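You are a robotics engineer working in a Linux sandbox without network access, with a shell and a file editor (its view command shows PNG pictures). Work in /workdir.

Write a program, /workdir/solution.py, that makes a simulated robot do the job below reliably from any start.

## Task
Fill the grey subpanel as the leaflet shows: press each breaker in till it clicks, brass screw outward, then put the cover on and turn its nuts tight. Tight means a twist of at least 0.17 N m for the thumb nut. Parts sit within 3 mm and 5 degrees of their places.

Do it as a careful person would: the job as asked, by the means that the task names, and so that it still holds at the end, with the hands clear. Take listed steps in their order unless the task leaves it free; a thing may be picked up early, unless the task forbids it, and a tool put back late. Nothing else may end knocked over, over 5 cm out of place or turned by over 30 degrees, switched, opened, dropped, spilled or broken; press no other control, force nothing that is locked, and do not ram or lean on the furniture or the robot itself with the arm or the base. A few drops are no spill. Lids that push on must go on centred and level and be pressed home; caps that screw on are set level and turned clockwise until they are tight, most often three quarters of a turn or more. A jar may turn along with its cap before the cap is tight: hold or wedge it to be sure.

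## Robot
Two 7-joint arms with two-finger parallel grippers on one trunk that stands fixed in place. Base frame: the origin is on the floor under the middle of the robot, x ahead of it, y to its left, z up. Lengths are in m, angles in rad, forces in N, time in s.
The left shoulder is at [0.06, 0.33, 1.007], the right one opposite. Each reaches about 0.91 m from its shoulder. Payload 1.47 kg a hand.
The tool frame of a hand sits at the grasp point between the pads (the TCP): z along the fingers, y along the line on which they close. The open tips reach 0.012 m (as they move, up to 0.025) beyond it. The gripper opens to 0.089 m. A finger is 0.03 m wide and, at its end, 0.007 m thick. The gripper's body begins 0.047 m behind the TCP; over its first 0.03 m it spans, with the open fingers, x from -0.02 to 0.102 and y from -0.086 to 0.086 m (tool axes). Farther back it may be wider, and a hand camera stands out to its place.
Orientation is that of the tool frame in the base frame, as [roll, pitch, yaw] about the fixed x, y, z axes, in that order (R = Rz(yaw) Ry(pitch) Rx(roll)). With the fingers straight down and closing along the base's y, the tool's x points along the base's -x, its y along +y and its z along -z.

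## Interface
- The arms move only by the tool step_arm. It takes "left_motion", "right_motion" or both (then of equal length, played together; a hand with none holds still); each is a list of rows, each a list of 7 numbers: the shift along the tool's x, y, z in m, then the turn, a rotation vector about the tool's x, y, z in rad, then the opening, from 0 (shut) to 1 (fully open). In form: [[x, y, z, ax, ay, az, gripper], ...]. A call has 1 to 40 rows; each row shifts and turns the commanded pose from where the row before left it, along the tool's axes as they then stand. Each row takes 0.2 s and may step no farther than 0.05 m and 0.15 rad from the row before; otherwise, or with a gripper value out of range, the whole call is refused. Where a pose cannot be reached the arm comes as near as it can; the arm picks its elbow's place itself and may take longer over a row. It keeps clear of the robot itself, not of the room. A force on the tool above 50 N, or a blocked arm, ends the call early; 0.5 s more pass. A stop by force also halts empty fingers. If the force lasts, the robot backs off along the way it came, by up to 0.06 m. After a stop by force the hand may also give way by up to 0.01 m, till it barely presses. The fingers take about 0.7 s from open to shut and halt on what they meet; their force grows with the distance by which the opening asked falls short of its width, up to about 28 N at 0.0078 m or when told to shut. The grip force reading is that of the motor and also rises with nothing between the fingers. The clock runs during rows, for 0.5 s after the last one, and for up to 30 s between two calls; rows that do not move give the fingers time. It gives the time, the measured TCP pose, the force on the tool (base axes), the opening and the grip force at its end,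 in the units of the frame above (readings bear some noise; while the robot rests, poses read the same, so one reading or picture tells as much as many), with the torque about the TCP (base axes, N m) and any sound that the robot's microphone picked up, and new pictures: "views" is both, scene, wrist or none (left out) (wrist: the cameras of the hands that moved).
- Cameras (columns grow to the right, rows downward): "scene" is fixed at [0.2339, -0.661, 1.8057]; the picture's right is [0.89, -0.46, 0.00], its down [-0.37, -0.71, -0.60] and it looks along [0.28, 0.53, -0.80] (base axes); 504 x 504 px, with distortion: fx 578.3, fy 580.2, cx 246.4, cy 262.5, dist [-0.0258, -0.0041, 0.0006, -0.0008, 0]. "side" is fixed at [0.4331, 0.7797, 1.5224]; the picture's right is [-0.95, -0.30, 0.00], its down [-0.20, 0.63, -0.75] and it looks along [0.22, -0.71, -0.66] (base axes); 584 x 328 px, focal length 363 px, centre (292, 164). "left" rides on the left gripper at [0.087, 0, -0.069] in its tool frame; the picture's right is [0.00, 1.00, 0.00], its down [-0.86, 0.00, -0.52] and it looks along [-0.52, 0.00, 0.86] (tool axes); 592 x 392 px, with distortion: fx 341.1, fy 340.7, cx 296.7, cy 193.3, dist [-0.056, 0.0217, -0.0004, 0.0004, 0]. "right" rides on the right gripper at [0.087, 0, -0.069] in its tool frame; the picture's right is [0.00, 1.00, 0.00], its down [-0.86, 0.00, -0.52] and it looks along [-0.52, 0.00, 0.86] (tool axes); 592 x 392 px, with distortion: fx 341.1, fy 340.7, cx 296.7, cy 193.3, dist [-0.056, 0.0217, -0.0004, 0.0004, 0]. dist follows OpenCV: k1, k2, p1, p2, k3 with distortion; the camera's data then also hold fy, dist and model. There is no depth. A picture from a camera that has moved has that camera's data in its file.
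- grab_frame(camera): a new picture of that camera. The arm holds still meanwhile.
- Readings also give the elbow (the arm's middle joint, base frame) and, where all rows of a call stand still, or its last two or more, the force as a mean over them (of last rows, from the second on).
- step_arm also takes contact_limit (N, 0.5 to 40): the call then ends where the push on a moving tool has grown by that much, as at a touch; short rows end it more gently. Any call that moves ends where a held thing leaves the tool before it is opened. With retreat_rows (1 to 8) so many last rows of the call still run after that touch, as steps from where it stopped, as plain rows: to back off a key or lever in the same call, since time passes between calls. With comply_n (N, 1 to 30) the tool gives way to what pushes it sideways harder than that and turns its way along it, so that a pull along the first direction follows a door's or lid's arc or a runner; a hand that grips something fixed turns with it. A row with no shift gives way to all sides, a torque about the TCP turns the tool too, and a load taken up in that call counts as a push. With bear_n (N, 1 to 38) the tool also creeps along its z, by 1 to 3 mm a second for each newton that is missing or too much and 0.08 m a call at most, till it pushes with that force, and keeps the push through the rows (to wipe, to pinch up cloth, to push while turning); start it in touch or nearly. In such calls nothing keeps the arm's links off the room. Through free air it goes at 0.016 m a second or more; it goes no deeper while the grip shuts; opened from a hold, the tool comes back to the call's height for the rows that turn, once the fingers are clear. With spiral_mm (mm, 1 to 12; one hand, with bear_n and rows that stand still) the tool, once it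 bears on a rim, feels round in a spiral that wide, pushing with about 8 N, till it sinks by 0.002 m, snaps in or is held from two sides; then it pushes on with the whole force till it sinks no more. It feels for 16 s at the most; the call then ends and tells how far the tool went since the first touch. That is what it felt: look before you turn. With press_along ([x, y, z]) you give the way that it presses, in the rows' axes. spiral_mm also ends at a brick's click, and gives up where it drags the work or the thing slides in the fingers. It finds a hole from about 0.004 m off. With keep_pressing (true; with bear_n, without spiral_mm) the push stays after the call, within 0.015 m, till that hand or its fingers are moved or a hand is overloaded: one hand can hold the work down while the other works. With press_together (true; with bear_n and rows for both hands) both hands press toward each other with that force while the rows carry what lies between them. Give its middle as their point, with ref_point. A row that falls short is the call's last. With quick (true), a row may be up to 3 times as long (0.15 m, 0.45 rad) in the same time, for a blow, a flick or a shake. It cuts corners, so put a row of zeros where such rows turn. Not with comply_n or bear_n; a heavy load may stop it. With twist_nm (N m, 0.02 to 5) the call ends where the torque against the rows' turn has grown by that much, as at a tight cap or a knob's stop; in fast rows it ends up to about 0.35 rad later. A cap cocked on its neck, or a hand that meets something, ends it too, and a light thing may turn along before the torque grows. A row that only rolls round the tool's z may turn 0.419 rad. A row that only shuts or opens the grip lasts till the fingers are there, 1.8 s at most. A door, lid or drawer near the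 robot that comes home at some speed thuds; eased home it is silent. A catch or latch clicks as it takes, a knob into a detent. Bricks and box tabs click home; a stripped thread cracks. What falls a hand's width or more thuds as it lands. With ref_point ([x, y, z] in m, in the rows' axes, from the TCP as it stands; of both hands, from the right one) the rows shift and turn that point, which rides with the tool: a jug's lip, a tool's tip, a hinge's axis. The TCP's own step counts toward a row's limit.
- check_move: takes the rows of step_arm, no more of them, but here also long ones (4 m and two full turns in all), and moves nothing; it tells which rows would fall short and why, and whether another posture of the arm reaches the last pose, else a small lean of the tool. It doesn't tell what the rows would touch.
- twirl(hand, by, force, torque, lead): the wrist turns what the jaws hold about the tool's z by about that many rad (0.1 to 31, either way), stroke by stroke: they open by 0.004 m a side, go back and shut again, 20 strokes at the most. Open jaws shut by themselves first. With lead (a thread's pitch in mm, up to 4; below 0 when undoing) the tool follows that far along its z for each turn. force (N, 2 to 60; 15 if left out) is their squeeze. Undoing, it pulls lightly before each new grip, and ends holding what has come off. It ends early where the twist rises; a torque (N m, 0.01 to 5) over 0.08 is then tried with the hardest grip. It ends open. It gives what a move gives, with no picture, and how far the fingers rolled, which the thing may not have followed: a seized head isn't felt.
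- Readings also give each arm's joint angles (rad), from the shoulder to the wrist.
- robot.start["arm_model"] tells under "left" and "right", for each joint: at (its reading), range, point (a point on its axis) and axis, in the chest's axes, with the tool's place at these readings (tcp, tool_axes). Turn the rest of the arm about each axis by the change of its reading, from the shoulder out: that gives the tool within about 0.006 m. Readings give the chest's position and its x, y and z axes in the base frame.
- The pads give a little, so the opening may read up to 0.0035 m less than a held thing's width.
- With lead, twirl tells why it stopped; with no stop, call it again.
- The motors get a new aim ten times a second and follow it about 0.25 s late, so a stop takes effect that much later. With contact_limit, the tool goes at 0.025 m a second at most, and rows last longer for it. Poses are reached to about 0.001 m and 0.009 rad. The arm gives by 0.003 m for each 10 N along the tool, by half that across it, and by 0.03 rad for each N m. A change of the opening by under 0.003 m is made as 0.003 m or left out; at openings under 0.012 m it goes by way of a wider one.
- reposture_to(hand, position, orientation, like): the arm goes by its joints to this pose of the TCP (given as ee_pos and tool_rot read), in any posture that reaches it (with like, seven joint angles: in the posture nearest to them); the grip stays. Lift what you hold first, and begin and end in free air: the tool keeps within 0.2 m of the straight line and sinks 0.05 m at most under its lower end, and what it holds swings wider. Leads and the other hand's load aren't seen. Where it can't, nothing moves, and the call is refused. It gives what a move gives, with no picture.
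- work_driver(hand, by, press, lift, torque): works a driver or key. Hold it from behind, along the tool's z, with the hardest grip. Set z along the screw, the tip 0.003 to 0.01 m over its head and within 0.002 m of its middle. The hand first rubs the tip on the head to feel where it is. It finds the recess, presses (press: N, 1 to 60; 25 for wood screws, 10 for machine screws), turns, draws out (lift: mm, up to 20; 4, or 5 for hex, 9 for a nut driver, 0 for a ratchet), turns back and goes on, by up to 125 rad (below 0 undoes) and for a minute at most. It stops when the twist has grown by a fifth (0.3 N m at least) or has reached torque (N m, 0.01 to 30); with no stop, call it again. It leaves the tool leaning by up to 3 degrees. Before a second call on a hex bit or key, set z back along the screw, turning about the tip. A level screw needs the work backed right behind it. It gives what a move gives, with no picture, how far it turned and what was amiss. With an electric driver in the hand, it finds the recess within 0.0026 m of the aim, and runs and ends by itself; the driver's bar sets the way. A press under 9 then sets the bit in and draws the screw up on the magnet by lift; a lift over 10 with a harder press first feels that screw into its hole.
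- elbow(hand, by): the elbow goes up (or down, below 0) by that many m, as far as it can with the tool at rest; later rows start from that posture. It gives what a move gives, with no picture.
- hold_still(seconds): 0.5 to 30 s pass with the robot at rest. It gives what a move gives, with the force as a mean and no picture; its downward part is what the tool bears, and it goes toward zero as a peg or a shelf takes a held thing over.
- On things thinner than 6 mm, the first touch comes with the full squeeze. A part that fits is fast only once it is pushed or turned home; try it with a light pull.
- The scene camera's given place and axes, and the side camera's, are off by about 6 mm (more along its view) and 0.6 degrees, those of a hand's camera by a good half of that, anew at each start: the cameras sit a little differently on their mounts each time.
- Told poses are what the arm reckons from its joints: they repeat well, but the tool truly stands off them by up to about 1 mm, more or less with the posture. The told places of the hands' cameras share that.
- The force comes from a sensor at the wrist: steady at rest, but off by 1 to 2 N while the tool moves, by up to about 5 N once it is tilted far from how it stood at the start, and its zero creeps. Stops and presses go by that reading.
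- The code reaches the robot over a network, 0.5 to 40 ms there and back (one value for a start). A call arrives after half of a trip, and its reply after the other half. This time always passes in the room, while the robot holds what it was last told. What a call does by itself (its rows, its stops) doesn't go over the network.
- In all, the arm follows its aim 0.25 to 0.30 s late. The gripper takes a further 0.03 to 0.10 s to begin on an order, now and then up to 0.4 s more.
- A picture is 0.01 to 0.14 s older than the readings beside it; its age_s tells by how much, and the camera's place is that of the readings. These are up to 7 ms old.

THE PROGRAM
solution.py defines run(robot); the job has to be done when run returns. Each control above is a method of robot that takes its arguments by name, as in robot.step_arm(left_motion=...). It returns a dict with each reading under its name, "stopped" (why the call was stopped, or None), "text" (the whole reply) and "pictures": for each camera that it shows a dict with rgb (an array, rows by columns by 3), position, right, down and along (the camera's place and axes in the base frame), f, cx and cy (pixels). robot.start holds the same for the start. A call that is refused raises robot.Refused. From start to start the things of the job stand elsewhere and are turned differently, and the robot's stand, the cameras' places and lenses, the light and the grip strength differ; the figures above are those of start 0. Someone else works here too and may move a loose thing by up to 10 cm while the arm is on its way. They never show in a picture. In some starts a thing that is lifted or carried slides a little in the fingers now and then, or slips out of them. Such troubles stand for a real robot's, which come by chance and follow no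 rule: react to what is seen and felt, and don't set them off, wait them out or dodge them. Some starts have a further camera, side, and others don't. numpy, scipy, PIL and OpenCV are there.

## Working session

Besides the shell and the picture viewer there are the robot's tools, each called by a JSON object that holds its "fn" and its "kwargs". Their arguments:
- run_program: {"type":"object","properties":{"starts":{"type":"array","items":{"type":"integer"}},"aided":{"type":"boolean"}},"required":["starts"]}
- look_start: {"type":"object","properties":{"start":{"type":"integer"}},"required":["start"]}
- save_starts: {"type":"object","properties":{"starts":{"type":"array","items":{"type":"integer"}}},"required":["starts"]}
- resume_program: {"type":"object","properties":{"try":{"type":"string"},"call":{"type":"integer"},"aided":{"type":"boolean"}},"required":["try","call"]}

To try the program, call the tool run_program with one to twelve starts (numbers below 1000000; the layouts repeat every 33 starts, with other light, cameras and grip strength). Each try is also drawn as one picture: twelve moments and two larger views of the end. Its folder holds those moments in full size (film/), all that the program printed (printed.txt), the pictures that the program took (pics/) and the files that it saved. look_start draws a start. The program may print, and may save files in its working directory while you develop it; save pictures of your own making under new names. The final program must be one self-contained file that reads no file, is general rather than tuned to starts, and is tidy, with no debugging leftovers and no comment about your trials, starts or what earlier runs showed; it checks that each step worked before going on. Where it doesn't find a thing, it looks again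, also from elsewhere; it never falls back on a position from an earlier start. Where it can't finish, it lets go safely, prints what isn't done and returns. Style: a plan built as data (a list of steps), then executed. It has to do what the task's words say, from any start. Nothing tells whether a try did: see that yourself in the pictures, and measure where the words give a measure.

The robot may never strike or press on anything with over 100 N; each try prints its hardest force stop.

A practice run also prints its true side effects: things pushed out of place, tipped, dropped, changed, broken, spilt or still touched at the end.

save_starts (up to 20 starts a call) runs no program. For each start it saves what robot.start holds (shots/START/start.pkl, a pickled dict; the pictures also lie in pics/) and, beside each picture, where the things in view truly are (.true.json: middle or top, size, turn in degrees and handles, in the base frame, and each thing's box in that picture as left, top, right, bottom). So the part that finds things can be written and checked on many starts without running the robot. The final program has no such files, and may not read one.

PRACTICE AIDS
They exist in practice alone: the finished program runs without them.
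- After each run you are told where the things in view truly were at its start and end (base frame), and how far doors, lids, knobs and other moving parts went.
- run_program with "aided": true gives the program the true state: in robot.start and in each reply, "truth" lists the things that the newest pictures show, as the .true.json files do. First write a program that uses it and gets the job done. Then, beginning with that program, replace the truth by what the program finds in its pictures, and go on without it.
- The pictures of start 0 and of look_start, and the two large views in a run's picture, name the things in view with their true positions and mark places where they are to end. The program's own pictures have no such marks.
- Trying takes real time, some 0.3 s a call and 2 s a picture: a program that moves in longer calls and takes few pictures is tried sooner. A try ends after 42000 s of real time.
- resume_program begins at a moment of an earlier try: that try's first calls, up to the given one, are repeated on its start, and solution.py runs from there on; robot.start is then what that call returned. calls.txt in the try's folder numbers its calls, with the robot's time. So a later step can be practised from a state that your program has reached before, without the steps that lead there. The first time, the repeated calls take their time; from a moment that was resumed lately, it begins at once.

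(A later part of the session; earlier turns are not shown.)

```bash
cd /workdir; cat src/e_planner.py
```

```text
# ---------------------------------------------------------------- choosing grasps and places

GRASP = np.dtype([("hold", float, (4, 4)), ("width", float), ("opening", float), ("cost", float)])
MARGIN = 2 * MM
LET_GO = 6 * MM
BENCH_DROP = 0.012
NUT_OPENING = 0.035
PAD = grid(np.arange(-14.25, 15, 1.5), 0, np.arange(-41.25, 0, 1.5)) * MM


def grips(kind):
    """Where a kind may be gripped: points between the pads, closing axes, width, spare opening and penalty."""
    across, lengthwise, upended = [UPRIGHT], [spin(Z, 90)], [spin(X, 90)]
    if kind == "cover":
        return [([(0, 0, 24)], lengthwise, 12, 20, 0)]
    if kind == "nut":
        return [([(0, 0, 10)], [spin(Z, turn) for turn in range(0, 180, 10)], 22, 14, 0),
                ([(0, 0, 10)], [spin(Z, turn) @ shift(0.012, 0, 0) for turn in range(0, 360, 20)], 22, 14, 3)]
    width = POLES[kind] * PITCH - 0.5
    return [(grid((-5, 0, 5), 0, 57), across, width, 9, 0), (grid((-20, 0, 20), 0, 38), across, width, 9, 1),
            ([(0, 0, 38)], lengthwise, 76, 10, 3), ([(0, 0, 60)], lengthwise, 40, 9, 3),
            ([(-11, 0, 32.1)], upended, NOSE_TOP, 10, 3), (grid((-2, 8, 18), 0, 72), across, width - 12.1, 9, 3)]


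@cache
def all_grasps(kind):
    ways = []
    for points, axes, width, spare, penalty in grips(kind):
        for point, axis, turn, lean in itertools.product(points, axes, (0, 180), range(-180, 180, 5)):
            hold = shift(np.array(point) * MM) @ axis @ leaning(turn, lean) @ shift(0, 0, 0.012 - tip(width * MM))
            ways += [(hold, width * MM, (width + spare) * MM, penalty),
                     (hold, width * MM, (width + 0.55 * spare) * MM, penalty + 1)]
    return np.array(ways, GRASP)


def looseness(thing, way):
    """How poorly a grasp holds, by how much of the pads bears and how far that is from the thing's middle."""
    firm, costs = {"nut": 50, "cover": 250}.get(thing.kind, 450), []
    for side in (-1, 1):
        points = place(way["hold"], PAD + [0, side * (way["width"] / 2 - MM), tip(way["width"])])
        points = points[thing.shape.depth(points) > 0]
        if len(points) < 4:
            return np.inf
        lever = (thing.pose[:3, :3] @ (points.mean(0) - thing.shape.centre))[:2]
        costs.append(np.sqrt(max(1, firm / (2.25 * len(points)))) * (1.5 + norm(lever) / 0.02) - 1.5)
    return max(costs)


def grasps(thing, scene):
    """The ways to take a thing as it lies, each as deep as its surroundings allow.

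    Where the closing axis slopes, the hand comes in at that slope, so the clearance is found in a tipped frame.
    """
    ways = all_grasps(thing.kind)
    tools = thing.pose @ ways["hold"]
    from_above = (tools[:, 2, 2] < -0.5) & (np.abs(tools[:, 2, 1]) < 0.6)
    ways, tools = ways[from_above], tools[from_above]
    slopes = np.round(upward(tools) * 12) / 12
    for slope in np.unique(slopes, axis=0):
        which = (slopes == slope).all(1)
        axis = np.cross(slope, Z)
        tipping = nudge(UPRIGHT, np.r_[0, 0, 0, axis * np.arctan(norm(axis)) / max(norm(axis), 1e-9)], thing.centre)
        terrain = scene.terrain(tipping=tipping)
        for _ in range(3):
            short = MARGIN - terrain.room(tipping @ tools[which], ways["opening"][which])
            tools[which, :3, 3] += upward(tools[which]) * short.clip(min=0)[:, None] / norm(slope)
        ways["cost"][which] += np.where(short < MARGIN / 2, (norm(axis) / 0.35) ** 2, np.inf)
    ways["hold"] = inv(thing.pose) @ tools
    ways = ways[scene.terrain(thing).room(tools, ways["width"]) > 0]
    return priced(ways, ways["cost"] + [looseness(thing, way) for way in ways])


@cache
def free_grasps(kind, attitude):
    """The grasps of a kind that lies alone in one of its attitudes (0 is upright)."""
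    scene = Scene(Counter())
    scene.things = [Thing(kind, resting(kind, attitude, (0.7, 0), 0, scene.level))]
    return grasps(scene.things[0], scene)


def resting(kind, attitude, spot, turn, level):
    shape, pose = SHAPES[kind], spin(Z, turn) @ [UPRIGHT, *TOPPLED[kind]][attitude]
    middle = place(pose, shape.centre)
    return shift(spot[0] - middle[0], spot[1] - middle[1], level - place(pose, shape.corners)[:, 2].min()) @ pose


def alike(thing, pose, step):
    """The pose, and for a round thing also those that differ from it by turns of so many degrees about its axis."""
    return [pose @ spin(Z, turn) for turn in range(0, 360, step if thing.shape.round else 360)]


def room_to_let_go(terrain, tools, widths):
    return np.minimum(terrain.room(tools, widths), terrain.room(tools, widths + LET_GO))


def landing(arm, ways, pose, terrain, drop=0, most=40):
    """The costs of these grasps with their thing at a pose. The fingers may let go up to drop above it."""
    tools = pose @ ways["hold"]
    costs = np.where(np.abs(tools[:, 2, 1]) < 0.13, ways["cost"] + arm.strain(tools), np.inf)
    best = np.argsort(costs)[:min(most, np.isfinite(costs).sum())]
    short = (MARGIN / 2 - room_to_let_go(terrain, tools[best], ways["width"][best])).clip(min=0)
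    total = np.full(len(ways), np.inf)
    total[best] = np.where(short <= drop + MARGIN / 2, costs[best] + short / max(drop, MARGIN), np.inf)
    return total


def priced(ways, costs):
    ways = ways[np.isfinite(costs)]
    ways["cost"] = costs[np.isfinite(costs)]
    return ways


def cheapest(takes):
    return min(ways["cost"].min(initial=np.inf) for ways in takes.values())


@dataclass
class Hop:
    """One carry: which arm takes which thing how, and where to."""
    cost: float
    arm: Arm
    thing: Thing
    grasp: np.void
    goal: np.ndarray
    final: bool


class Planner:
    def __init__(self, scene, arms):
        self.scene, self.arms = scene, arms
        self.chance = np.random.default_rng(0)
        self.doubt = 0
        self.worktop = None

    def note_worktop(self):
        """Things may be set down among where they first stood."""
        self.worktop = ConvexHull(np.vstack([place(t.pose, t.shape.corners)[:, :2] for t in self.scene.things])).equations

    def inset(self, points):
        """How far within the worktop each point lies."""
        return -(points[..., :2] @ self.worktop[:, :2].T + self.worktop[:, 2]).max(-1)

    def exposure(self, pose):
        """The cost of setting a thing down near the worktop's edge."""
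        return max(0, 0.1 - self.inset(pose[:3, 3])) / 0.025

    def takes(self, thing, without=()):
        """For each arm, the ways it can take a thing. Doubt after setbacks makes it try other ways."""
        if thing.shape.round:
            thing.pose = thing.pose @ spin(Z, -np.degrees(np.arctan2(*thing.pose[2, :2])))
        scene = copy.copy(self.scene)
        scene.things = [thing, *(other for other in scene.others(thing) if other not in without)]
        ways = grasps(thing, scene)
        costs = ways["cost"] + self.doubt * self.chance.random(len(ways))
        return {arm: priced(ways, costs + arm.strain(thing.pose @ ways["hold"])) for arm in self.arms}

    def direct(self, thing, takes, seats, drop):
        terrain = self.scene.terrain(thing)
        for (arm, ways), seat in itertools.product(takes.items(), seats):
            costs = landing(arm, ways, seat, terrain, drop, most=400 // len(seats) + 20) + 10 * (tilt(thing.pose) > 45)
            yield from (Hop(costs[k], arm, thing, ways[k], seat, True) for k in np.argsort(costs)[:3])

    def spots(self, thing, attitude, count):
        """Free places on the bench for a thing, with a wide berth as long as there are enough of those."""
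        terrain, rest = self.scene.terrain(thing), self.scene.rest.pose
        places = BENCH[terrain.bare(BENCH, 20) & (self.inset(BENCH) > 0.01)]
        found = [rest] if thing.kind == "cover" and (thing.held or not close(thing.pose, rest, 0.005, 2)) else []
        for berth, spot in itertools.product((18, 6), self.chance.permutation(np.tile(places, (4, 1)))):
            pose = resting(thing.kind, attitude, spot, self.chance.uniform(0, 360), self.scene.level)
            points = place(pose, thing.shape.points[::5])
            if terrain.bare(points, berth).all() and self.inset(points).min() > -0.008:
                found.append(pose)
            if len(found) == count:
                break
        return found

    def staged(self, thing, takes, seats, drop, away_from=None):
        """Hops to the bench, rated also by how well the thing could go on from there to a seat or to its feet."""
        terrain = self.scene.terrain(thing)
        upright = tilt(thing.pose) < 45
        for attitude in range(1 if upright else 1 + len(TOPPLED[thing.kind])):
            onward, ways = {}, free_grasps(thing.kind, attitude)
            for arm in self.arms:
                if attitude:
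                    costs = ways["cost"] + 30 + (145 - tilt(ways["hold"])).clip(min=0) / 2
                else:
                    costs = np.min([ways["cost"] + np.inf] + [landing(arm, ways, seat, terrain, drop, 400)
                                                             for seat in seats[::4]], 0)
                onward[arm] = priced(ways, costs)
            for spot in self.spots(thing, attitude, 150 if attitude else 500):
                if away_from and norm(spot[:3, 3] - away_from.pose[:3, 3]) < 0.13:
                    continue
                later = min(landing(arm, onward[arm], spot, terrain, most=12).min(initial=np.inf if seats or attitude else 0)
                            for arm in self.arms)
                later += self.exposure(spot) + norm(spot[:3, 3] - thing.pose[:3, 3])
                for (arm, ways), goal in itertools.product(takes.items(), alike(thing, spot, 60 if attitude else 360)):
                    if len(ways) and np.isfinite(later):
                        costs = landing(arm, ways, goal, terrain, BENCH_DROP, most=12)
                        yield Hop(costs.min() + later + 3, arm, thing, ways[costs.argmin()], goal, False)

    def next_hop(self, things, seats, drop):
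        """Straight to a seat if that is easy, else by way of the bench, else a neighbour is set aside first."""
        takes = {thing: self.takes(thing) for thing in things}
        hop = self.first_feasible(h for t in things for h in self.direct(t, takes[t], seats, drop))
        if not hop or hop.cost > 6:
            easiest = sorted(things, key=lambda thing: cheapest(takes[thing]))
            hops = [h for t in easiest[:2] for h in self.staged(t, takes[t], seats, drop)]
            hop = self.first_feasible(hops + [hop] * bool(hop))
        return hop or self.making_room(things[0])

    def making_room(self, thing):
        """A hop that takes away a neighbour which keeps the hand from a thing, if there is one."""
        near = sorted((other for other in self.scene.loose() if other is not thing and other.kind != "cover"),
                      key=lambda other: norm(other.centre - thing.centre))[:5]
        for count in range(len(near) + 1):
            if np.isfinite(cheapest(self.takes(thing, near[:count]))):
                return count and self.first_feasible(self.staged(near[count - 1], self.takes(near[count - 1]), [], 0, thing))
        return None

    def drags(self, thing):
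        """Ways to draw a thing clear: the cost, the arm, the pose of its shut fingers on the thing's top, the shift."""
        whole, rest, points = self.scene.terrain(), self.scene.terrain(thing), thing.points
        spots = thing.centre + grid(*[np.linspace(-0.6, 0.6, 7) * thing.shape.radius] * 2, 0)
        spots[:, 2] = whole.height(spots, 1)
        rims = spots[:, None] + grid(both(0.003), both(0.003), 0)
        spots = spots[(whole.height(rims, 0) > np.maximum(spots[:, 2:] - 0.007, rest.height(rims, 0))).all(1)]
        hands = np.array([pinch(np.zeros(3), *angles, 0) for angles in grid(range(0, 360, 15), range(5, 58, 10))])
        tools = np.array([shift(spot) @ hands for spot in spots]).reshape(-1, 4, 4)
        base = np.repeat(norm((spots - thing.centre)[:, :2], axis=1) / 0.01, len(hands))
        base[whole.room(tools, 0) < -0.003] = np.inf
        for turn, length in grid(range(0, 360, 30), (0.02, 0.05)):
            way = place(spin(Z, turn), X) * length
            sunk = [(rest.height(points + part * way, 0) > points[:, 2] + 0.003).mean() for part in (0, 0.3, 0.6, 1)]
            hemmed = (rest.height(points + way, 25) > points[:, 2].min() + 0.01).mean()
            later = 300 * (max(sunk) - sunk[0]) + 10 * hemmed + self.exposure(shift(way) @ thing.pose)
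            for arm in self.arms:
                costs = later + base + (arm.strain(tools) + arm.strain(shift(way) @ tools)) / 4
                best = np.argsort(costs)[:min(200, np.isfinite(costs).sum())]
                free = np.all([rest.room(shift(part * way) @ tools[best], 0) > 0.002 for part in (0, 0.5, 1)], 0)
                yield from ((costs[k] + self.doubt * self.chance.random(), arm, tools[k], way) for k in best[free][:1])

    def drag(self, thing):
        """The arm, tool pose and shift of an easy drag after which the thing can best be taken."""
        def outlook(option):
            return option[0] + min(30, cheapest(self.takes(Thing(thing.kind, shift(option[3]) @ thing.pose), [thing])))

        for _, arm, tool, way in sorted(sorted(self.drags(thing), key=lambda option: option[0])[:10], key=outlook):
            if arm.can_visit(tool, shift(way) @ tool):
                return arm, tool, way
        raise Setback(f"there is no way to take the {thing.kind}")

    @staticmethod
    def first_feasible(hops):
        for hop in sorted((hop for hop in hops if np.isfinite(hop.cost)), key=lambda hop: hop.cost)[:25]:
            if hop.arm.can_visit(hop.thing.pose @ hop.grasp["hold"], hop.goal @ hop.grasp["hold"]):
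                return hop
        return None

    def resting_place(self, arm):
        """Where an arm can best set down what it holds."""
        thing, terrain = arm.load, self.scene.terrain(arm.load)
        way = np.array([(arm.hold, arm.width, arm.width, 0)], GRASP)
        options = [(landing(arm, way, goal, terrain, BENCH_DROP)[0] + 5 * bool(attitude) + self.exposure(spot), goal)
                   for attitude in range(1 + len(TOPPLED[thing.kind])) for spot in self.spots(thing, attitude, 200)
                   for goal in alike(thing, spot, 10 if attitude else 360)]
        cost, spot = min(options, key=lambda option: option[0], default=(np.inf, None))
        if np.isinf(cost):
            raise Setback(f"there is nowhere to set the {thing.kind} down")
        return spot

    def pressing(self, thing, arms):
        """The arm, and the pose of its shut fingers in a thing's frame, for pressing on it (beside a toggle)."""
        places, top = ((0,), NUT_TOP) if thing.kind == "nut" else ((-2, -6, -10, -13), NOSE_TOP)
        ways = grid(places, range(0, 360, 10), range(12, 40, 3))
        holds = np.array([pinch((x * MM, 0, top * MM), turn, lean, 0) for x, turn, lean in ways])
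        tools = thing.pose @ holds
        base = np.where(self.scene.terrain().room(tools, 0) > -0.3 * MM, np.abs(ways[:, 0]) / 6, np.inf)
        costs = np.array([base + arm.strain(tools) + np.abs(arm.winding(tools)[1]) / 90 for arm in arms])
        costs += np.arange(len(arms))[:, None] + self.doubt * self.chance.random(costs.shape)
        if np.isinf(costs.min()):
            raise Setback(f"the {thing.kind} is out of reach")
        which, way = np.unravel_index(costs.argmin(), costs.shape)
        return arms[which], holds[way]

    def strokes(self, nut, seat):
        """The arm, its hold on a nut, and the widest clockwise sweep of headings in which it can turn it."""
        terrain, options = self.scene.terrain(nut), []
        for arm, lean in itertools.product(self.arms, range(10, 40, 3)):
            hold = pinch((-0.0025 / np.tan(np.radians(lean)), 0, 0.003), 0, lean, 0.022)
            turns = np.arange(100, -101, -5) + arm.winding(seat @ hold)[0] - np.degrees(offset(UPRIGHT, seat)[5])
            tools = np.array([seat @ spin(Z, turn) @ hold for turn in turns])
            fine = (arm.strain(tools) < 3) & (arm.slack(tools) > 0.015) & (terrain.room(tools, NUT_OPENING) > MM)
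            for ok, run in itertools.groupby(zip(fine, turns), key=lambda pair: pair[0]):
                sweep = [turn for _, turn in run]
                options += [(len(sweep) - lean / 4, arm, hold, sweep)] * int(ok and len(sweep) > 6)
        if not options:
            raise Setback("the nut is out of reach")
        return max(options, key=lambda option: option[0])[1:]
```

```bash
cd /workdir; cat src/f_job.py
```

```text
# ---------------------------------------------------------------- the job

ATTEMPTS = 12
SNUG, TIGHT, TIGHT_ENOUGH = 0.12, 0.26, 0.19   # N m
HARDEST_PRESS = 45   # N
NEAR, FAR = -1, 1

# Views as x, y to the arm's side, turn and lean; and as turn and lean about one point.
OVERVIEW = [(0.65, 0.44, 0, 31), (0.83, 0.36, 0, 40), (0.71, 0.28, 0, 40), (0.56, 0.28, 0, 31),
            (0.56, 0.20, 15, 31), (0.77, 0.16, 0, 40), (0.63, 0.07, 5, 31)]
ROUND_PANEL = [(-32, 31), (-67, 28), (0, 46), (48, 33), (0, 14)]
ROUND_THING = [(-65, 8), (0, 48), (60, 8)]


@dataclass(frozen=True)
class Fit:
    """How a kind goes onto its seat. Heights are above the seat."""
    gates: tuple     # heights at which it is lined up anew
    within: float    # how exactly
    home: float      # a touch below this height means that it is on
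    drop: float      # the fingers may let go this high where they have no room
    push: float      # N
    pace: float      # the length of a row on the way down
    groping: tuple   # how far it is moved aside, along x and y, after a snag


FITS = {kind: Fit((0.054, 0.014), 0.45 * MM, 0.003, 0.027, 4, 0.005, (1.3 * MM, 0.7 * MM)) for kind in POLES}
FITS.update(cover=Fit((0.022,), 0.6 * MM, 0.002, 0, 7, 0.004, (0.9 * MM, 0.9 * MM)),
            nut=Fit((0.016,), 0.4 * MM, 0.014, 0, 2, 0.001, (1.1 * MM, 1.1 * MM)))
GROPING = np.array([(0, 0), (0, 0), (1, 0), (-1, 0), (0, 1), (0, -1), (1, 1), (-1, -1), (1, -1), (-1, 1), (2, 0), (-2, 0)])


@dataclass(frozen=True, eq=False)
class Step:
    words: str
    action: str
    kind: str = None
    seat: np.ndarray = None   # in the panel's frame


def breaker_step(kind, row, slot):
    """Slots count from the cable gland's end; a two-pole breaker also takes the next one."""
    seat = shift(row * 39.3 * MM, (5 - slot - POLES[kind] / 2) * PITCH * MM, 11.3 * MM) @ spin(Z, 90 - 90 * row)
    return Step(f"press the {kind} breaker into slot {slot} of the {'far' if row == FAR else 'near'} row",
                "fit_breaker", kind, seat)


LEAFLET = [("main", NEAR, 1),
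           ("double", FAR, 3), ("double", FAR, 7),
           ("red", FAR, 2), ("red", FAR, 6), ("red", NEAR, 4), ("red", NEAR, 3),
           ("blue", FAR, 1), ("blue", NEAR, 7), ("blue", NEAR, 5), ("blue", NEAR, 8),
           ("white", FAR, 5), ("white", NEAR, 6)]

PLAN = [Step("find the panel", "find_panel"),
        Step("find the parts", "find_parts"),
        *(breaker_step(*entry) for entry in LEAFLET),
        Step("make sure that every breaker is latched", "check_breakers"),
        Step("put the cover on", "fit_cover", "cover", shift(0, 0, RIM * MM)),
        *(Step(f"turn nut {k + 1} tight", "fit_nut", "nut", shift((stud + (RIM + COVER_THICK) * Z) * MM))
          for k, stud in enumerate(STUDS))]


class Job:
    def __init__(self, robot):
        self.scene = Scene(Counter(step.kind for step in PLAN if step.kind))
        self.arms = left, right = [Arm(robot, name, self.scene) for name in ("left", "right")]
        left.partner, right.partner = right, left
        self.planner = Planner(self.scene, self.arms)
        self.views, self.breakers, self.focus, self.attempt = [], {}, None, 0

    def carry_out(self, step):
        """Try a step until it has worked. Tells whether it has."""
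        for self.attempt in range(ATTEMPTS):
            self.planner.doubt = 0.7 * max(0, self.attempt - 1)
            try:
                if self.attempt and step.kind:
                    self.recover()
                getattr(self, step.action)(step)
                return True
            except Setback as setback:
                print(f"{step.words}: {setback}")
        return False

    def finish(self):
        """Set down whatever is still held and take the hands clear."""
        for action, arm in itertools.product((self.empty, self.empty, Arm.stand_by), self.arms):
            try:
                action(arm)
            except Setback as setback:
                print(f"clearing up: {setback}")

    def handy(self, point):
        """The arms, the one that is handier for a point first."""
        return sorted(self.arms, key=lambda arm: norm(arm.shoulder - point) + 0.05 * arm.parked)

    # Looking

    def elsewhere(self, spread):
        """An offset that makes each new attempt look from somewhere else."""
        return self.planner.chance.uniform(-1, 1, np.shape(spread)) * spread * (self.attempt > 1)

    def overview(self, arm):
        return [arm.look_at(np.array([x, y * arm.side, self.scene.level]) + self.elsewhere([0.04, 0.06, 0]),
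                            turn + self.elsewhere(30), lean, 0.35) for x, y, turn, lean in OVERVIEW]

    def look_round(self, arm, point, angles, distance):
        return [arm.look_at(point, turn + self.elsewhere(15), lean, distance) for turn, lean in angles]

    def find_panel(self, step):
        self.views = []
        for arm in self.arms:
            arm.mount[:] = np.eye(4)
            views = self.overview(arm)
            if arm is self.arms[0]:
                self.scene.find_panel(views)
            self.views += views
            views = views[-2:] + self.look_round(arm, self.scene.panel.pose[:3, 3], ROUND_PANEL, 0.25)
            self.scene.calibrate(views)
            arm.centre_on_pads(views)

    def find_parts(self, step):
        if self.attempt:
            self.views = [view for arm in self.arms for view in self.overview(arm)]
        self.scene.discover(self.views, BENCH, thorough=self.attempt > 2)
        if self.scene.missing():
            raise Setback(f"not yet seen: {dict(self.scene.missing())}")
        self.planner.note_worktop()
        self.scene.furnish()

    def examine(self, point, distance, radius):
        views = self.look_round(self.handy(point)[0], point, ROUND_THING, distance)
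        self.scene.review(views)
        self.scene.discover(views, BENCH[norm(BENCH - point[:2], axis=1) < radius], thorough=True)

    def recover(self):
        """Empty the hands and see how things now lie: where the setback was, and if need be everywhere."""
        for arm in self.arms:
            self.empty(arm)
        known = list(self.scene.things)
        if self.focus is not None:
            self.examine(self.focus, 0.26, 0.15)
        if self.scene.missing() or self.attempt % 3 == 0:
            views = [view for arm in sorted(self.arms, key=lambda arm: arm.parked) for view in self.overview(arm)]
            self.scene.review(views)
            self.scene.discover(views, BENCH, thorough=True)
        for thing in self.scene.loose():
            if thing not in known and thing in self.scene.things and thing.kind != "cover":
                self.scene.forget(thing)
                self.examine(thing.centre, 0.19, 0.025)

    # Carrying

    def seat(self, step):
        return self.scene.panel.pose @ step.seat

    def seated(self, step, distance, degrees):
        """The loose thing of a step's kind that sits on its seat, if any."""
        for thing in self.scene.loose(step.kind):
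            miss = offset(thing.pose, self.seat(step), thing.shape.centre)
            if thing.shape.round:
                miss[2:] = max(0, -miss[2] - (STUD_TOP - RIM - COVER_THICK) * MM), np.radians(tilt(thing.pose)), 0, 0
            if norm(miss[:3]) < distance and norm(miss[3:]) < np.radians(degrees):
                return thing
        return None

    def pick(self, hop):
        arm, thing, hold = hop.arm, hop.thing, hop.grasp["hold"].copy()
        self.focus = thing.centre
        planned = {other: other.pose for other in self.scene.loose() if norm(other.centre - thing.centre) < 0.1}
        goal = thing.pose @ hold
        height = (arm.aloft(goal) - goal)[2, 3]
        arm.travel(drawn_back(goal, height), hop.grasp["opening"])
        if height > 0.07 and arm.touch(drawn_back(goal, 0.06), 6):
            raise Setback("the hand met something")
        view = arm.look()
        if evidence(thing, [view], self.scene.others(thing))[2] > 0.1 and not self.scene.follow(thing, [view]):
            self.scene.forget(thing)
        self.scene.review([view])
        if any(other not in self.scene.things or norm(place(pose, other.shape.centre) - other.centre) > 0.005
               or (not other.shape.round and not close(pose, other.pose, 0.01, 5)) for other, pose in planned.items()):
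            raise Setback("things do not lie as they did")
        if thing.shape.round:
            thing.pose = shift(thing.centre - place(planned[thing], thing.shape.centre)) @ planned[thing]
        goal = thing.pose @ hold
        arm.settle(drawn_back(goal, (arm.pose - goal)[2, 3]), 0.8 * MM)
        if arm.touch(goal, 4):
            if (arm.pose - goal)[2, 3] > 0.003:
                raise Setback("the fingers met something")
            arm.move(drawn_back(arm.pose, 1.5 * MM))
        else:
            arm.settle(goal, 0.6 * MM)
        arm.grip(0)
        if not -0.004 < arm.width - hop.grasp["width"] < 0.002:
            self.scene.forget(thing)
            raise Setback(f"the fingers did not close on the {thing.kind}")
        error = offset(UPRIGHT, inv(goal) @ arm.pose) * [1, 0, 1, 0, 1, 0]
        arm.take(thing, hold @ nudge(UPRIGHT, error, np.zeros(3)))
        if arm.move(up(arm.aim, 0.03), step=0.008):
            raise Setback(f"the {thing.kind} did not come up")

    def carry_inward(self, arm):
        """A nut that falls from high up rolls far. So it goes low to the panel's side, away from the bench's edge."""
        front = self.scene.panel.pose[0, 3] - PANEL_HALF[0]
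        x, y, _ = arm.load.centre
        aside = self.scene.panel.pose[1, 3] + arm.side * (PANEL_HALF[1] + 0.09) - y
        corner, end = (shift(ahead, aside, 0) @ arm.aim for ahead in (min(0, front - 0.045 - x), front + 0.04 - x))
        poses = np.array(arm.line(arm.aim, corner, 0.03) + arm.line(corner, end, 0.03))
        room = self.scene.terrain(arm.load).room(shift(0.004, 0, 0) @ poses, arm.width)
        if x < front and room.min() > 0.004 and np.isfinite(arm.strain(poses)).all():
            arm.follow(poses)

    def inspect(self, arm):
        """Take a picture and see in it how the load now sits between the fingers."""
        view = arm.look()
        self.scene.follow_held(arm.load, view)
        arm.hold = inv(arm.load.pose) @ arm.pose
        return view

    def let_go(self, arm):
        """Open only a crack at first, so that the pads guide a thing that has some way to fall."""
        thing, width = arm.release(), arm.width
        for gap in (LET_GO / 4, LET_GO):
            arm.grip(width + gap)
        arm.move(drawn_back(arm.aim, (arm.aloft(arm.aim) - arm.aim)[2, 3]))
        return thing

    def set_down(self, arm, goal):
        self.focus = place(goal, arm.load.shape.centre)
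        arm.travel(goal @ arm.hold)
        self.scene.review([self.inspect(arm)])
        arm.settle(arm.aloft(goal @ arm.hold), MM)
        if arm.touch(up(goal @ arm.hold, -0.006), 3 + 4 * (arm.load.kind == "cover")):
            if (arm.load.pose - goal)[2, 3] > 0.03:
                raise Setback(f"something is in the way of the {arm.load.kind}")
        thing = self.let_go(arm)
        thing.pose = goal
        view = arm.look()
        if not self.scene.follow(thing, [view]) or evidence(thing, [view], self.scene.others(thing))[0] < SURE - 0.05:
            self.scene.forget(thing)
            raise Setback(f"the {thing.kind} did not stay where it was put")

    def empty(self, arm):
        """Set down what a hand holds, or note where it was lost; or free what the fingers have only shut on."""
        if arm.load:
            arm.load_width = None
            arm.grip(0)
            arm.load_width = arm.width
        if arm.load and arm.width > 0.003:
            self.set_down(arm, self.planner.resting_place(arm))
        elif arm.load:
            thing = arm.release()
            self.focus = np.r_[thing.centre[:2], self.scene.level + 0.03]
            self.scene.forget(thing)
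        elif arm.opening == 0 and arm.width > 0.003:
            arm.grip(arm.width + LET_GO)

    def drag(self, thing):
        """Draw a thing along under the shut finger tips."""
        arm, tool, way = self.planner.drag(thing)
        self.focus = thing.centre + way / 2
        arm.travel(tool, 0)
        self.scene.forget(thing)
        if arm.touch(up(tool, -0.008), 3) and (arm.pose - tool)[2, 3] < 0.008:
            arm.move(up(arm.pose, -0.002))
            arm.touch(shift(way) @ arm.aim, 12)

    def fetch(self, step):
        """Get a thing for a step into a hand that can take it to its seat. Gives the arm and that seat."""
        for _ in range(8):
            strays = [thing for thing in self.scene.loose() if self.scene.over_panel(thing.centre)]
            things = strays[:1] or self.scene.loose(step.kind)
            if not things:
                raise Setback(f"no {step.kind} is to be seen")
            seats = alike(things[0], self.seat(step), 15) if things[0].kind == step.kind else []
            hop = self.planner.next_hop(things, seats, FITS[step.kind].drop)
            if not hop:
                self.drag(things[0])
                raise Setback(f"the {things[0].kind} had to be drawn clear")
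            seat = inv(self.scene.panel.pose) @ hop.goal
            self.pick(hop)
            if hop.thing.shape.round:
                self.carry_inward(hop.arm)
            if hop.final:
                return hop.arm, seat
            self.set_down(hop.arm, hop.goal)
        raise Setback(f"the {step.kind} will not come to hand")

    def caught(self, arm):
        """Whether the load resists a small push to either side, as a nut does once it is over its stud."""
        start, pushes = arm.aim, []
        for side in (-1, 1):
            arm.follow([start @ shift(0, side * 0.003, 0)], still=2)
            pushes.append(arm.force @ start[:3, 1])
        arm.follow([start], still=1)
        return pushes[0] - pushes[1] > 3

    def lower(self, arm, seat):
        """Bring the load down onto a seat of the panel, lining it up at each gate and after each snag."""
        thing, fit, snags = arm.load, FITS[arm.load.kind], 0
        self.focus = place(self.scene.panel.pose @ seat, thing.shape.centre)
        arm.travel(self.scene.panel.pose @ seat @ arm.hold)
        for _ in range(2 * len(GROPING)):
            self.scene.sight_panel(self.inspect(arm))
            goal = self.scene.panel.pose @ shift(*GROPING[snags] * fit.groping, 0) @ seat
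            if thing.shape.round:
                goal = goal @ spin(Z, np.degrees(offset(goal, thing.pose)[5]))
            goal = goal @ arm.hold
            height = (arm.pose - goal)[2, 3]
            floor = MARGIN - room_to_let_go(self.scene.terrain(thing), goal[None], arm.width)[0]
            if floor > max(fit.drop + 0.006, fit.home):
                raise Setback(f"the fingers have no room to put the {thing.kind} down")
            arm.settle(up(goal, height), fit.within, place(inv(arm.hold), thing.shape.corners))
            lowest = floor if floor > fit.home else -0.006
            if height < lowest + 0.003:
                return
            gate = max((gate for gate in fit.gates if floor + 0.004 < gate < height - 0.004), default=lowest)
            touched = arm.touch(up(goal, gate), fit.push, fit.pace)
            if thing.shape.round:
                if touched and self.caught(arm):
                    return
            elif (arm.pose - goal)[2, 3] < max(fit.home, floor + (0.002 if touched else -0.004)):
                return
            if touched or gate < 0:
                snags += 1
                if snags == len(GROPING):
                    break
                arm.move(up(arm.pose, max(0.005, fit.home - (arm.pose - goal)[2, 3])))
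        raise Setback(f"the {thing.kind} does not go down onto its seat")

    def bring(self, step, distance, degrees):
        """See to it that a thing sits on a step's seat, and give that thing."""
        if not self.seated(step, distance, degrees):
            arm, seat = self.fetch(step)
            self.lower(arm, seat)
            thing = self.let_go(arm)
            thing.pose = up(self.seat(step), 0.0065 * thing.shape.round)
            view = arm.look()
            self.scene.sight_panel(view)
            there = self.scene.follow(thing, [view], FLAT if thing.shape.round else FREE)
            if not there or not self.seated(step, distance, degrees):
                self.scene.forget(thing)
                raise Setback(f"the {thing.kind} does not sit on its seat")
        return self.seated(step, distance, degrees)

    def feel_for(self, step, thing):
        """Touch a seated thing's top with shut fingers. Gives the arm, and by how much the top is too high."""
        thing.pose = self.seat(step)
        arm, hold = self.planner.pressing(thing, self.handy(thing.centre))
        arm.travel(self.seat(step) @ hold, 0)
        self.scene.sight_panel(arm.look())
        goal = self.seat(step) @ hold
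        arm.move(up(goal, 0.014))
        arm.settle(up(goal, 0.014), 0.7 * MM)
        arm.touch(up(goal, -0.008), 3)
        return arm, (arm.pose - goal)[2, 3]

    # The steps

    def fit_breaker(self, step):
        thing = self.bring(step, 0.003, 3.5)
        arm, proud = self.feel_for(step, thing)
        if abs(proud) > 0.004:
            self.scene.forget(thing)
            raise Setback("the fingers did not find the breaker where it should be")
        if not self.press(arm) and self.scene.latched <= len(self.breakers):
            self.scene.forget(thing)
            raise Setback("the breaker did not click")
        thing.pose, thing.fitted = up(self.seat(step), -1.1 * MM), True
        self.breakers[step] = thing

    def check_breakers(self, _):
        """If one has popped off its catch, press them anew, from where the hand then was, until it has clicked."""
        for step in sorted(self.breakers, key=lambda step: norm(self.seat(step)[:3, 3] - self.scene.last_pop)):
            if self.scene.latched >= len(self.breakers):
                return
            arm, proud = self.feel_for(step, self.breakers[step])
            if abs(proud) < 0.004:
                self.press(arm)
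                continue
            self.scene.forget(self.breakers.pop(step))
            if not self.carry_out(step):
                raise Setback("a breaker has come out")

    def press(self, arm):
        """Push down by steps, giving way to the side. Tells whether there was a snap."""
        start, rest, latched = arm.aim, arm.force, self.scene.latched
        outward = (start[:3, 3] - arm.shoulder) * [1, 1, 0]
        for deeper in [0.005] * 7 + [0.003]:
            push = arm.force - rest
            if self.scene.latched > latched or push[2] > HARDEST_PRESS - 5:
                break
            if arm.follow([shift(push * [0.0002, 0.0002, 0] - deeper * (Z + 0.2 * outward / norm(outward))) @ arm.aim]):
                break
        arm.move(up(start, 0.01), step=0.01)
        return self.scene.latched > latched

    def fit_cover(self, step):
        cover = self.bring(step, 0.002, 1)
        cover.pose, cover.fitted = self.seat(step), True

    def fit_nut(self, step):
        middle = place(self.scene.panel.pose, RIM * MM * Z)
        self.scene.sight_cover(self.handy(middle)[0].look_at(middle, 0, GAZE_LEAN, 0.26))
        nut = self.bring(step, 0.003, 15)
        self.screw_down(step, nut)
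        if abs(self.feel_for(step, nut)[1]) > 0.003:
            self.scene.forget(nut)
            raise Setback("the nut is not down on the cover")
        nut.pose, nut.fitted = self.seat(step), True

    def screw_down(self, step, nut):
        """Turn a nut clockwise, stroke by stroke: briskly until it is snug, then by feel until twice found tight."""
        arm, hold, sweep = self.planner.strokes(nut, self.seat(step))
        arm.travel(self.seat(step) @ spin(Z, sweep[len(sweep) // 2]) @ hold, NUT_OPENING)
        self.scene.sight_panel(arm.look())
        seat = up(self.seat(step), MM)

        def arc(first, last, degrees, sink=0):
            parts = np.linspace(0, 1, int(abs(last - first) / degrees) + 2)
            return [up(seat, -sink * part) @ spin(Z, first + part * (last - first)) @ hold for part in parts]

        start = seat @ spin(Z, sweep[0]) @ hold
        arm.travel(start)
        if arm.touch(start, 5):
            raise Setback("the fingers met something")
        snug, tight = False, 0
        for _ in range(4 + int(10 * 360 / (sweep[0] - sweep[-1]))):
            arm.settle(start, 0.8 * MM)
            rest = arm.twist(seat[:3, 3])
            arm.grip(0)
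            if abs(arm.width - 0.021) > 0.003:
                self.scene.forget(nut)
                raise Setback("the nut is not between the fingers")
            if snug:
                twist = self.wrench(arm, arc(sweep[0], sweep[-1], 4)[1:16], seat[:3, 3], rest)
                snug, tight = twist > SNUG, tight + (twist > TIGHT_ENOUGH)
            else:
                snug = arm.follow(arc(sweep[0], sweep[-1], 8.4, 0.0015)[1:], twist_nm=SNUG)
                arm.grip(NUT_OPENING)
            if tight == 2:
                return
            reached = min(sweep, key=lambda turn: norm(offset(arm.pose, seat @ spin(Z, turn) @ hold)[3:]))
            arm.follow(arc(reached, sweep[0], 22), still=1, quick=True)
        self.scene.forget(nut)
        raise Setback("the nut does not come tight")

    @staticmethod
    def wrench(arm, poses, axis, rest):
        """Turn on by small steps until the nut is tight, and let go. Gives the greatest twist, less the sensor's drift."""
        twists = [0]
        for pose in poses:
            if max(twists) < TIGHT and not arm.follow([pose], still=1):
                twists.append(arm.twist(axis) - rest)
        arm.grip(NUT_OPENING)
        return max(twists - np.linspace(0, arm.twist(axis) - rest, len(twists)))


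def run(robot):
    job = Job(robot)
    undone = list(itertools.dropwhile(job.carry_out, PLAN))
    job.finish()
    print("Not done: " + "; ".join(step.words for step in undone) if undone else "The subpanel is filled and closed.")
```

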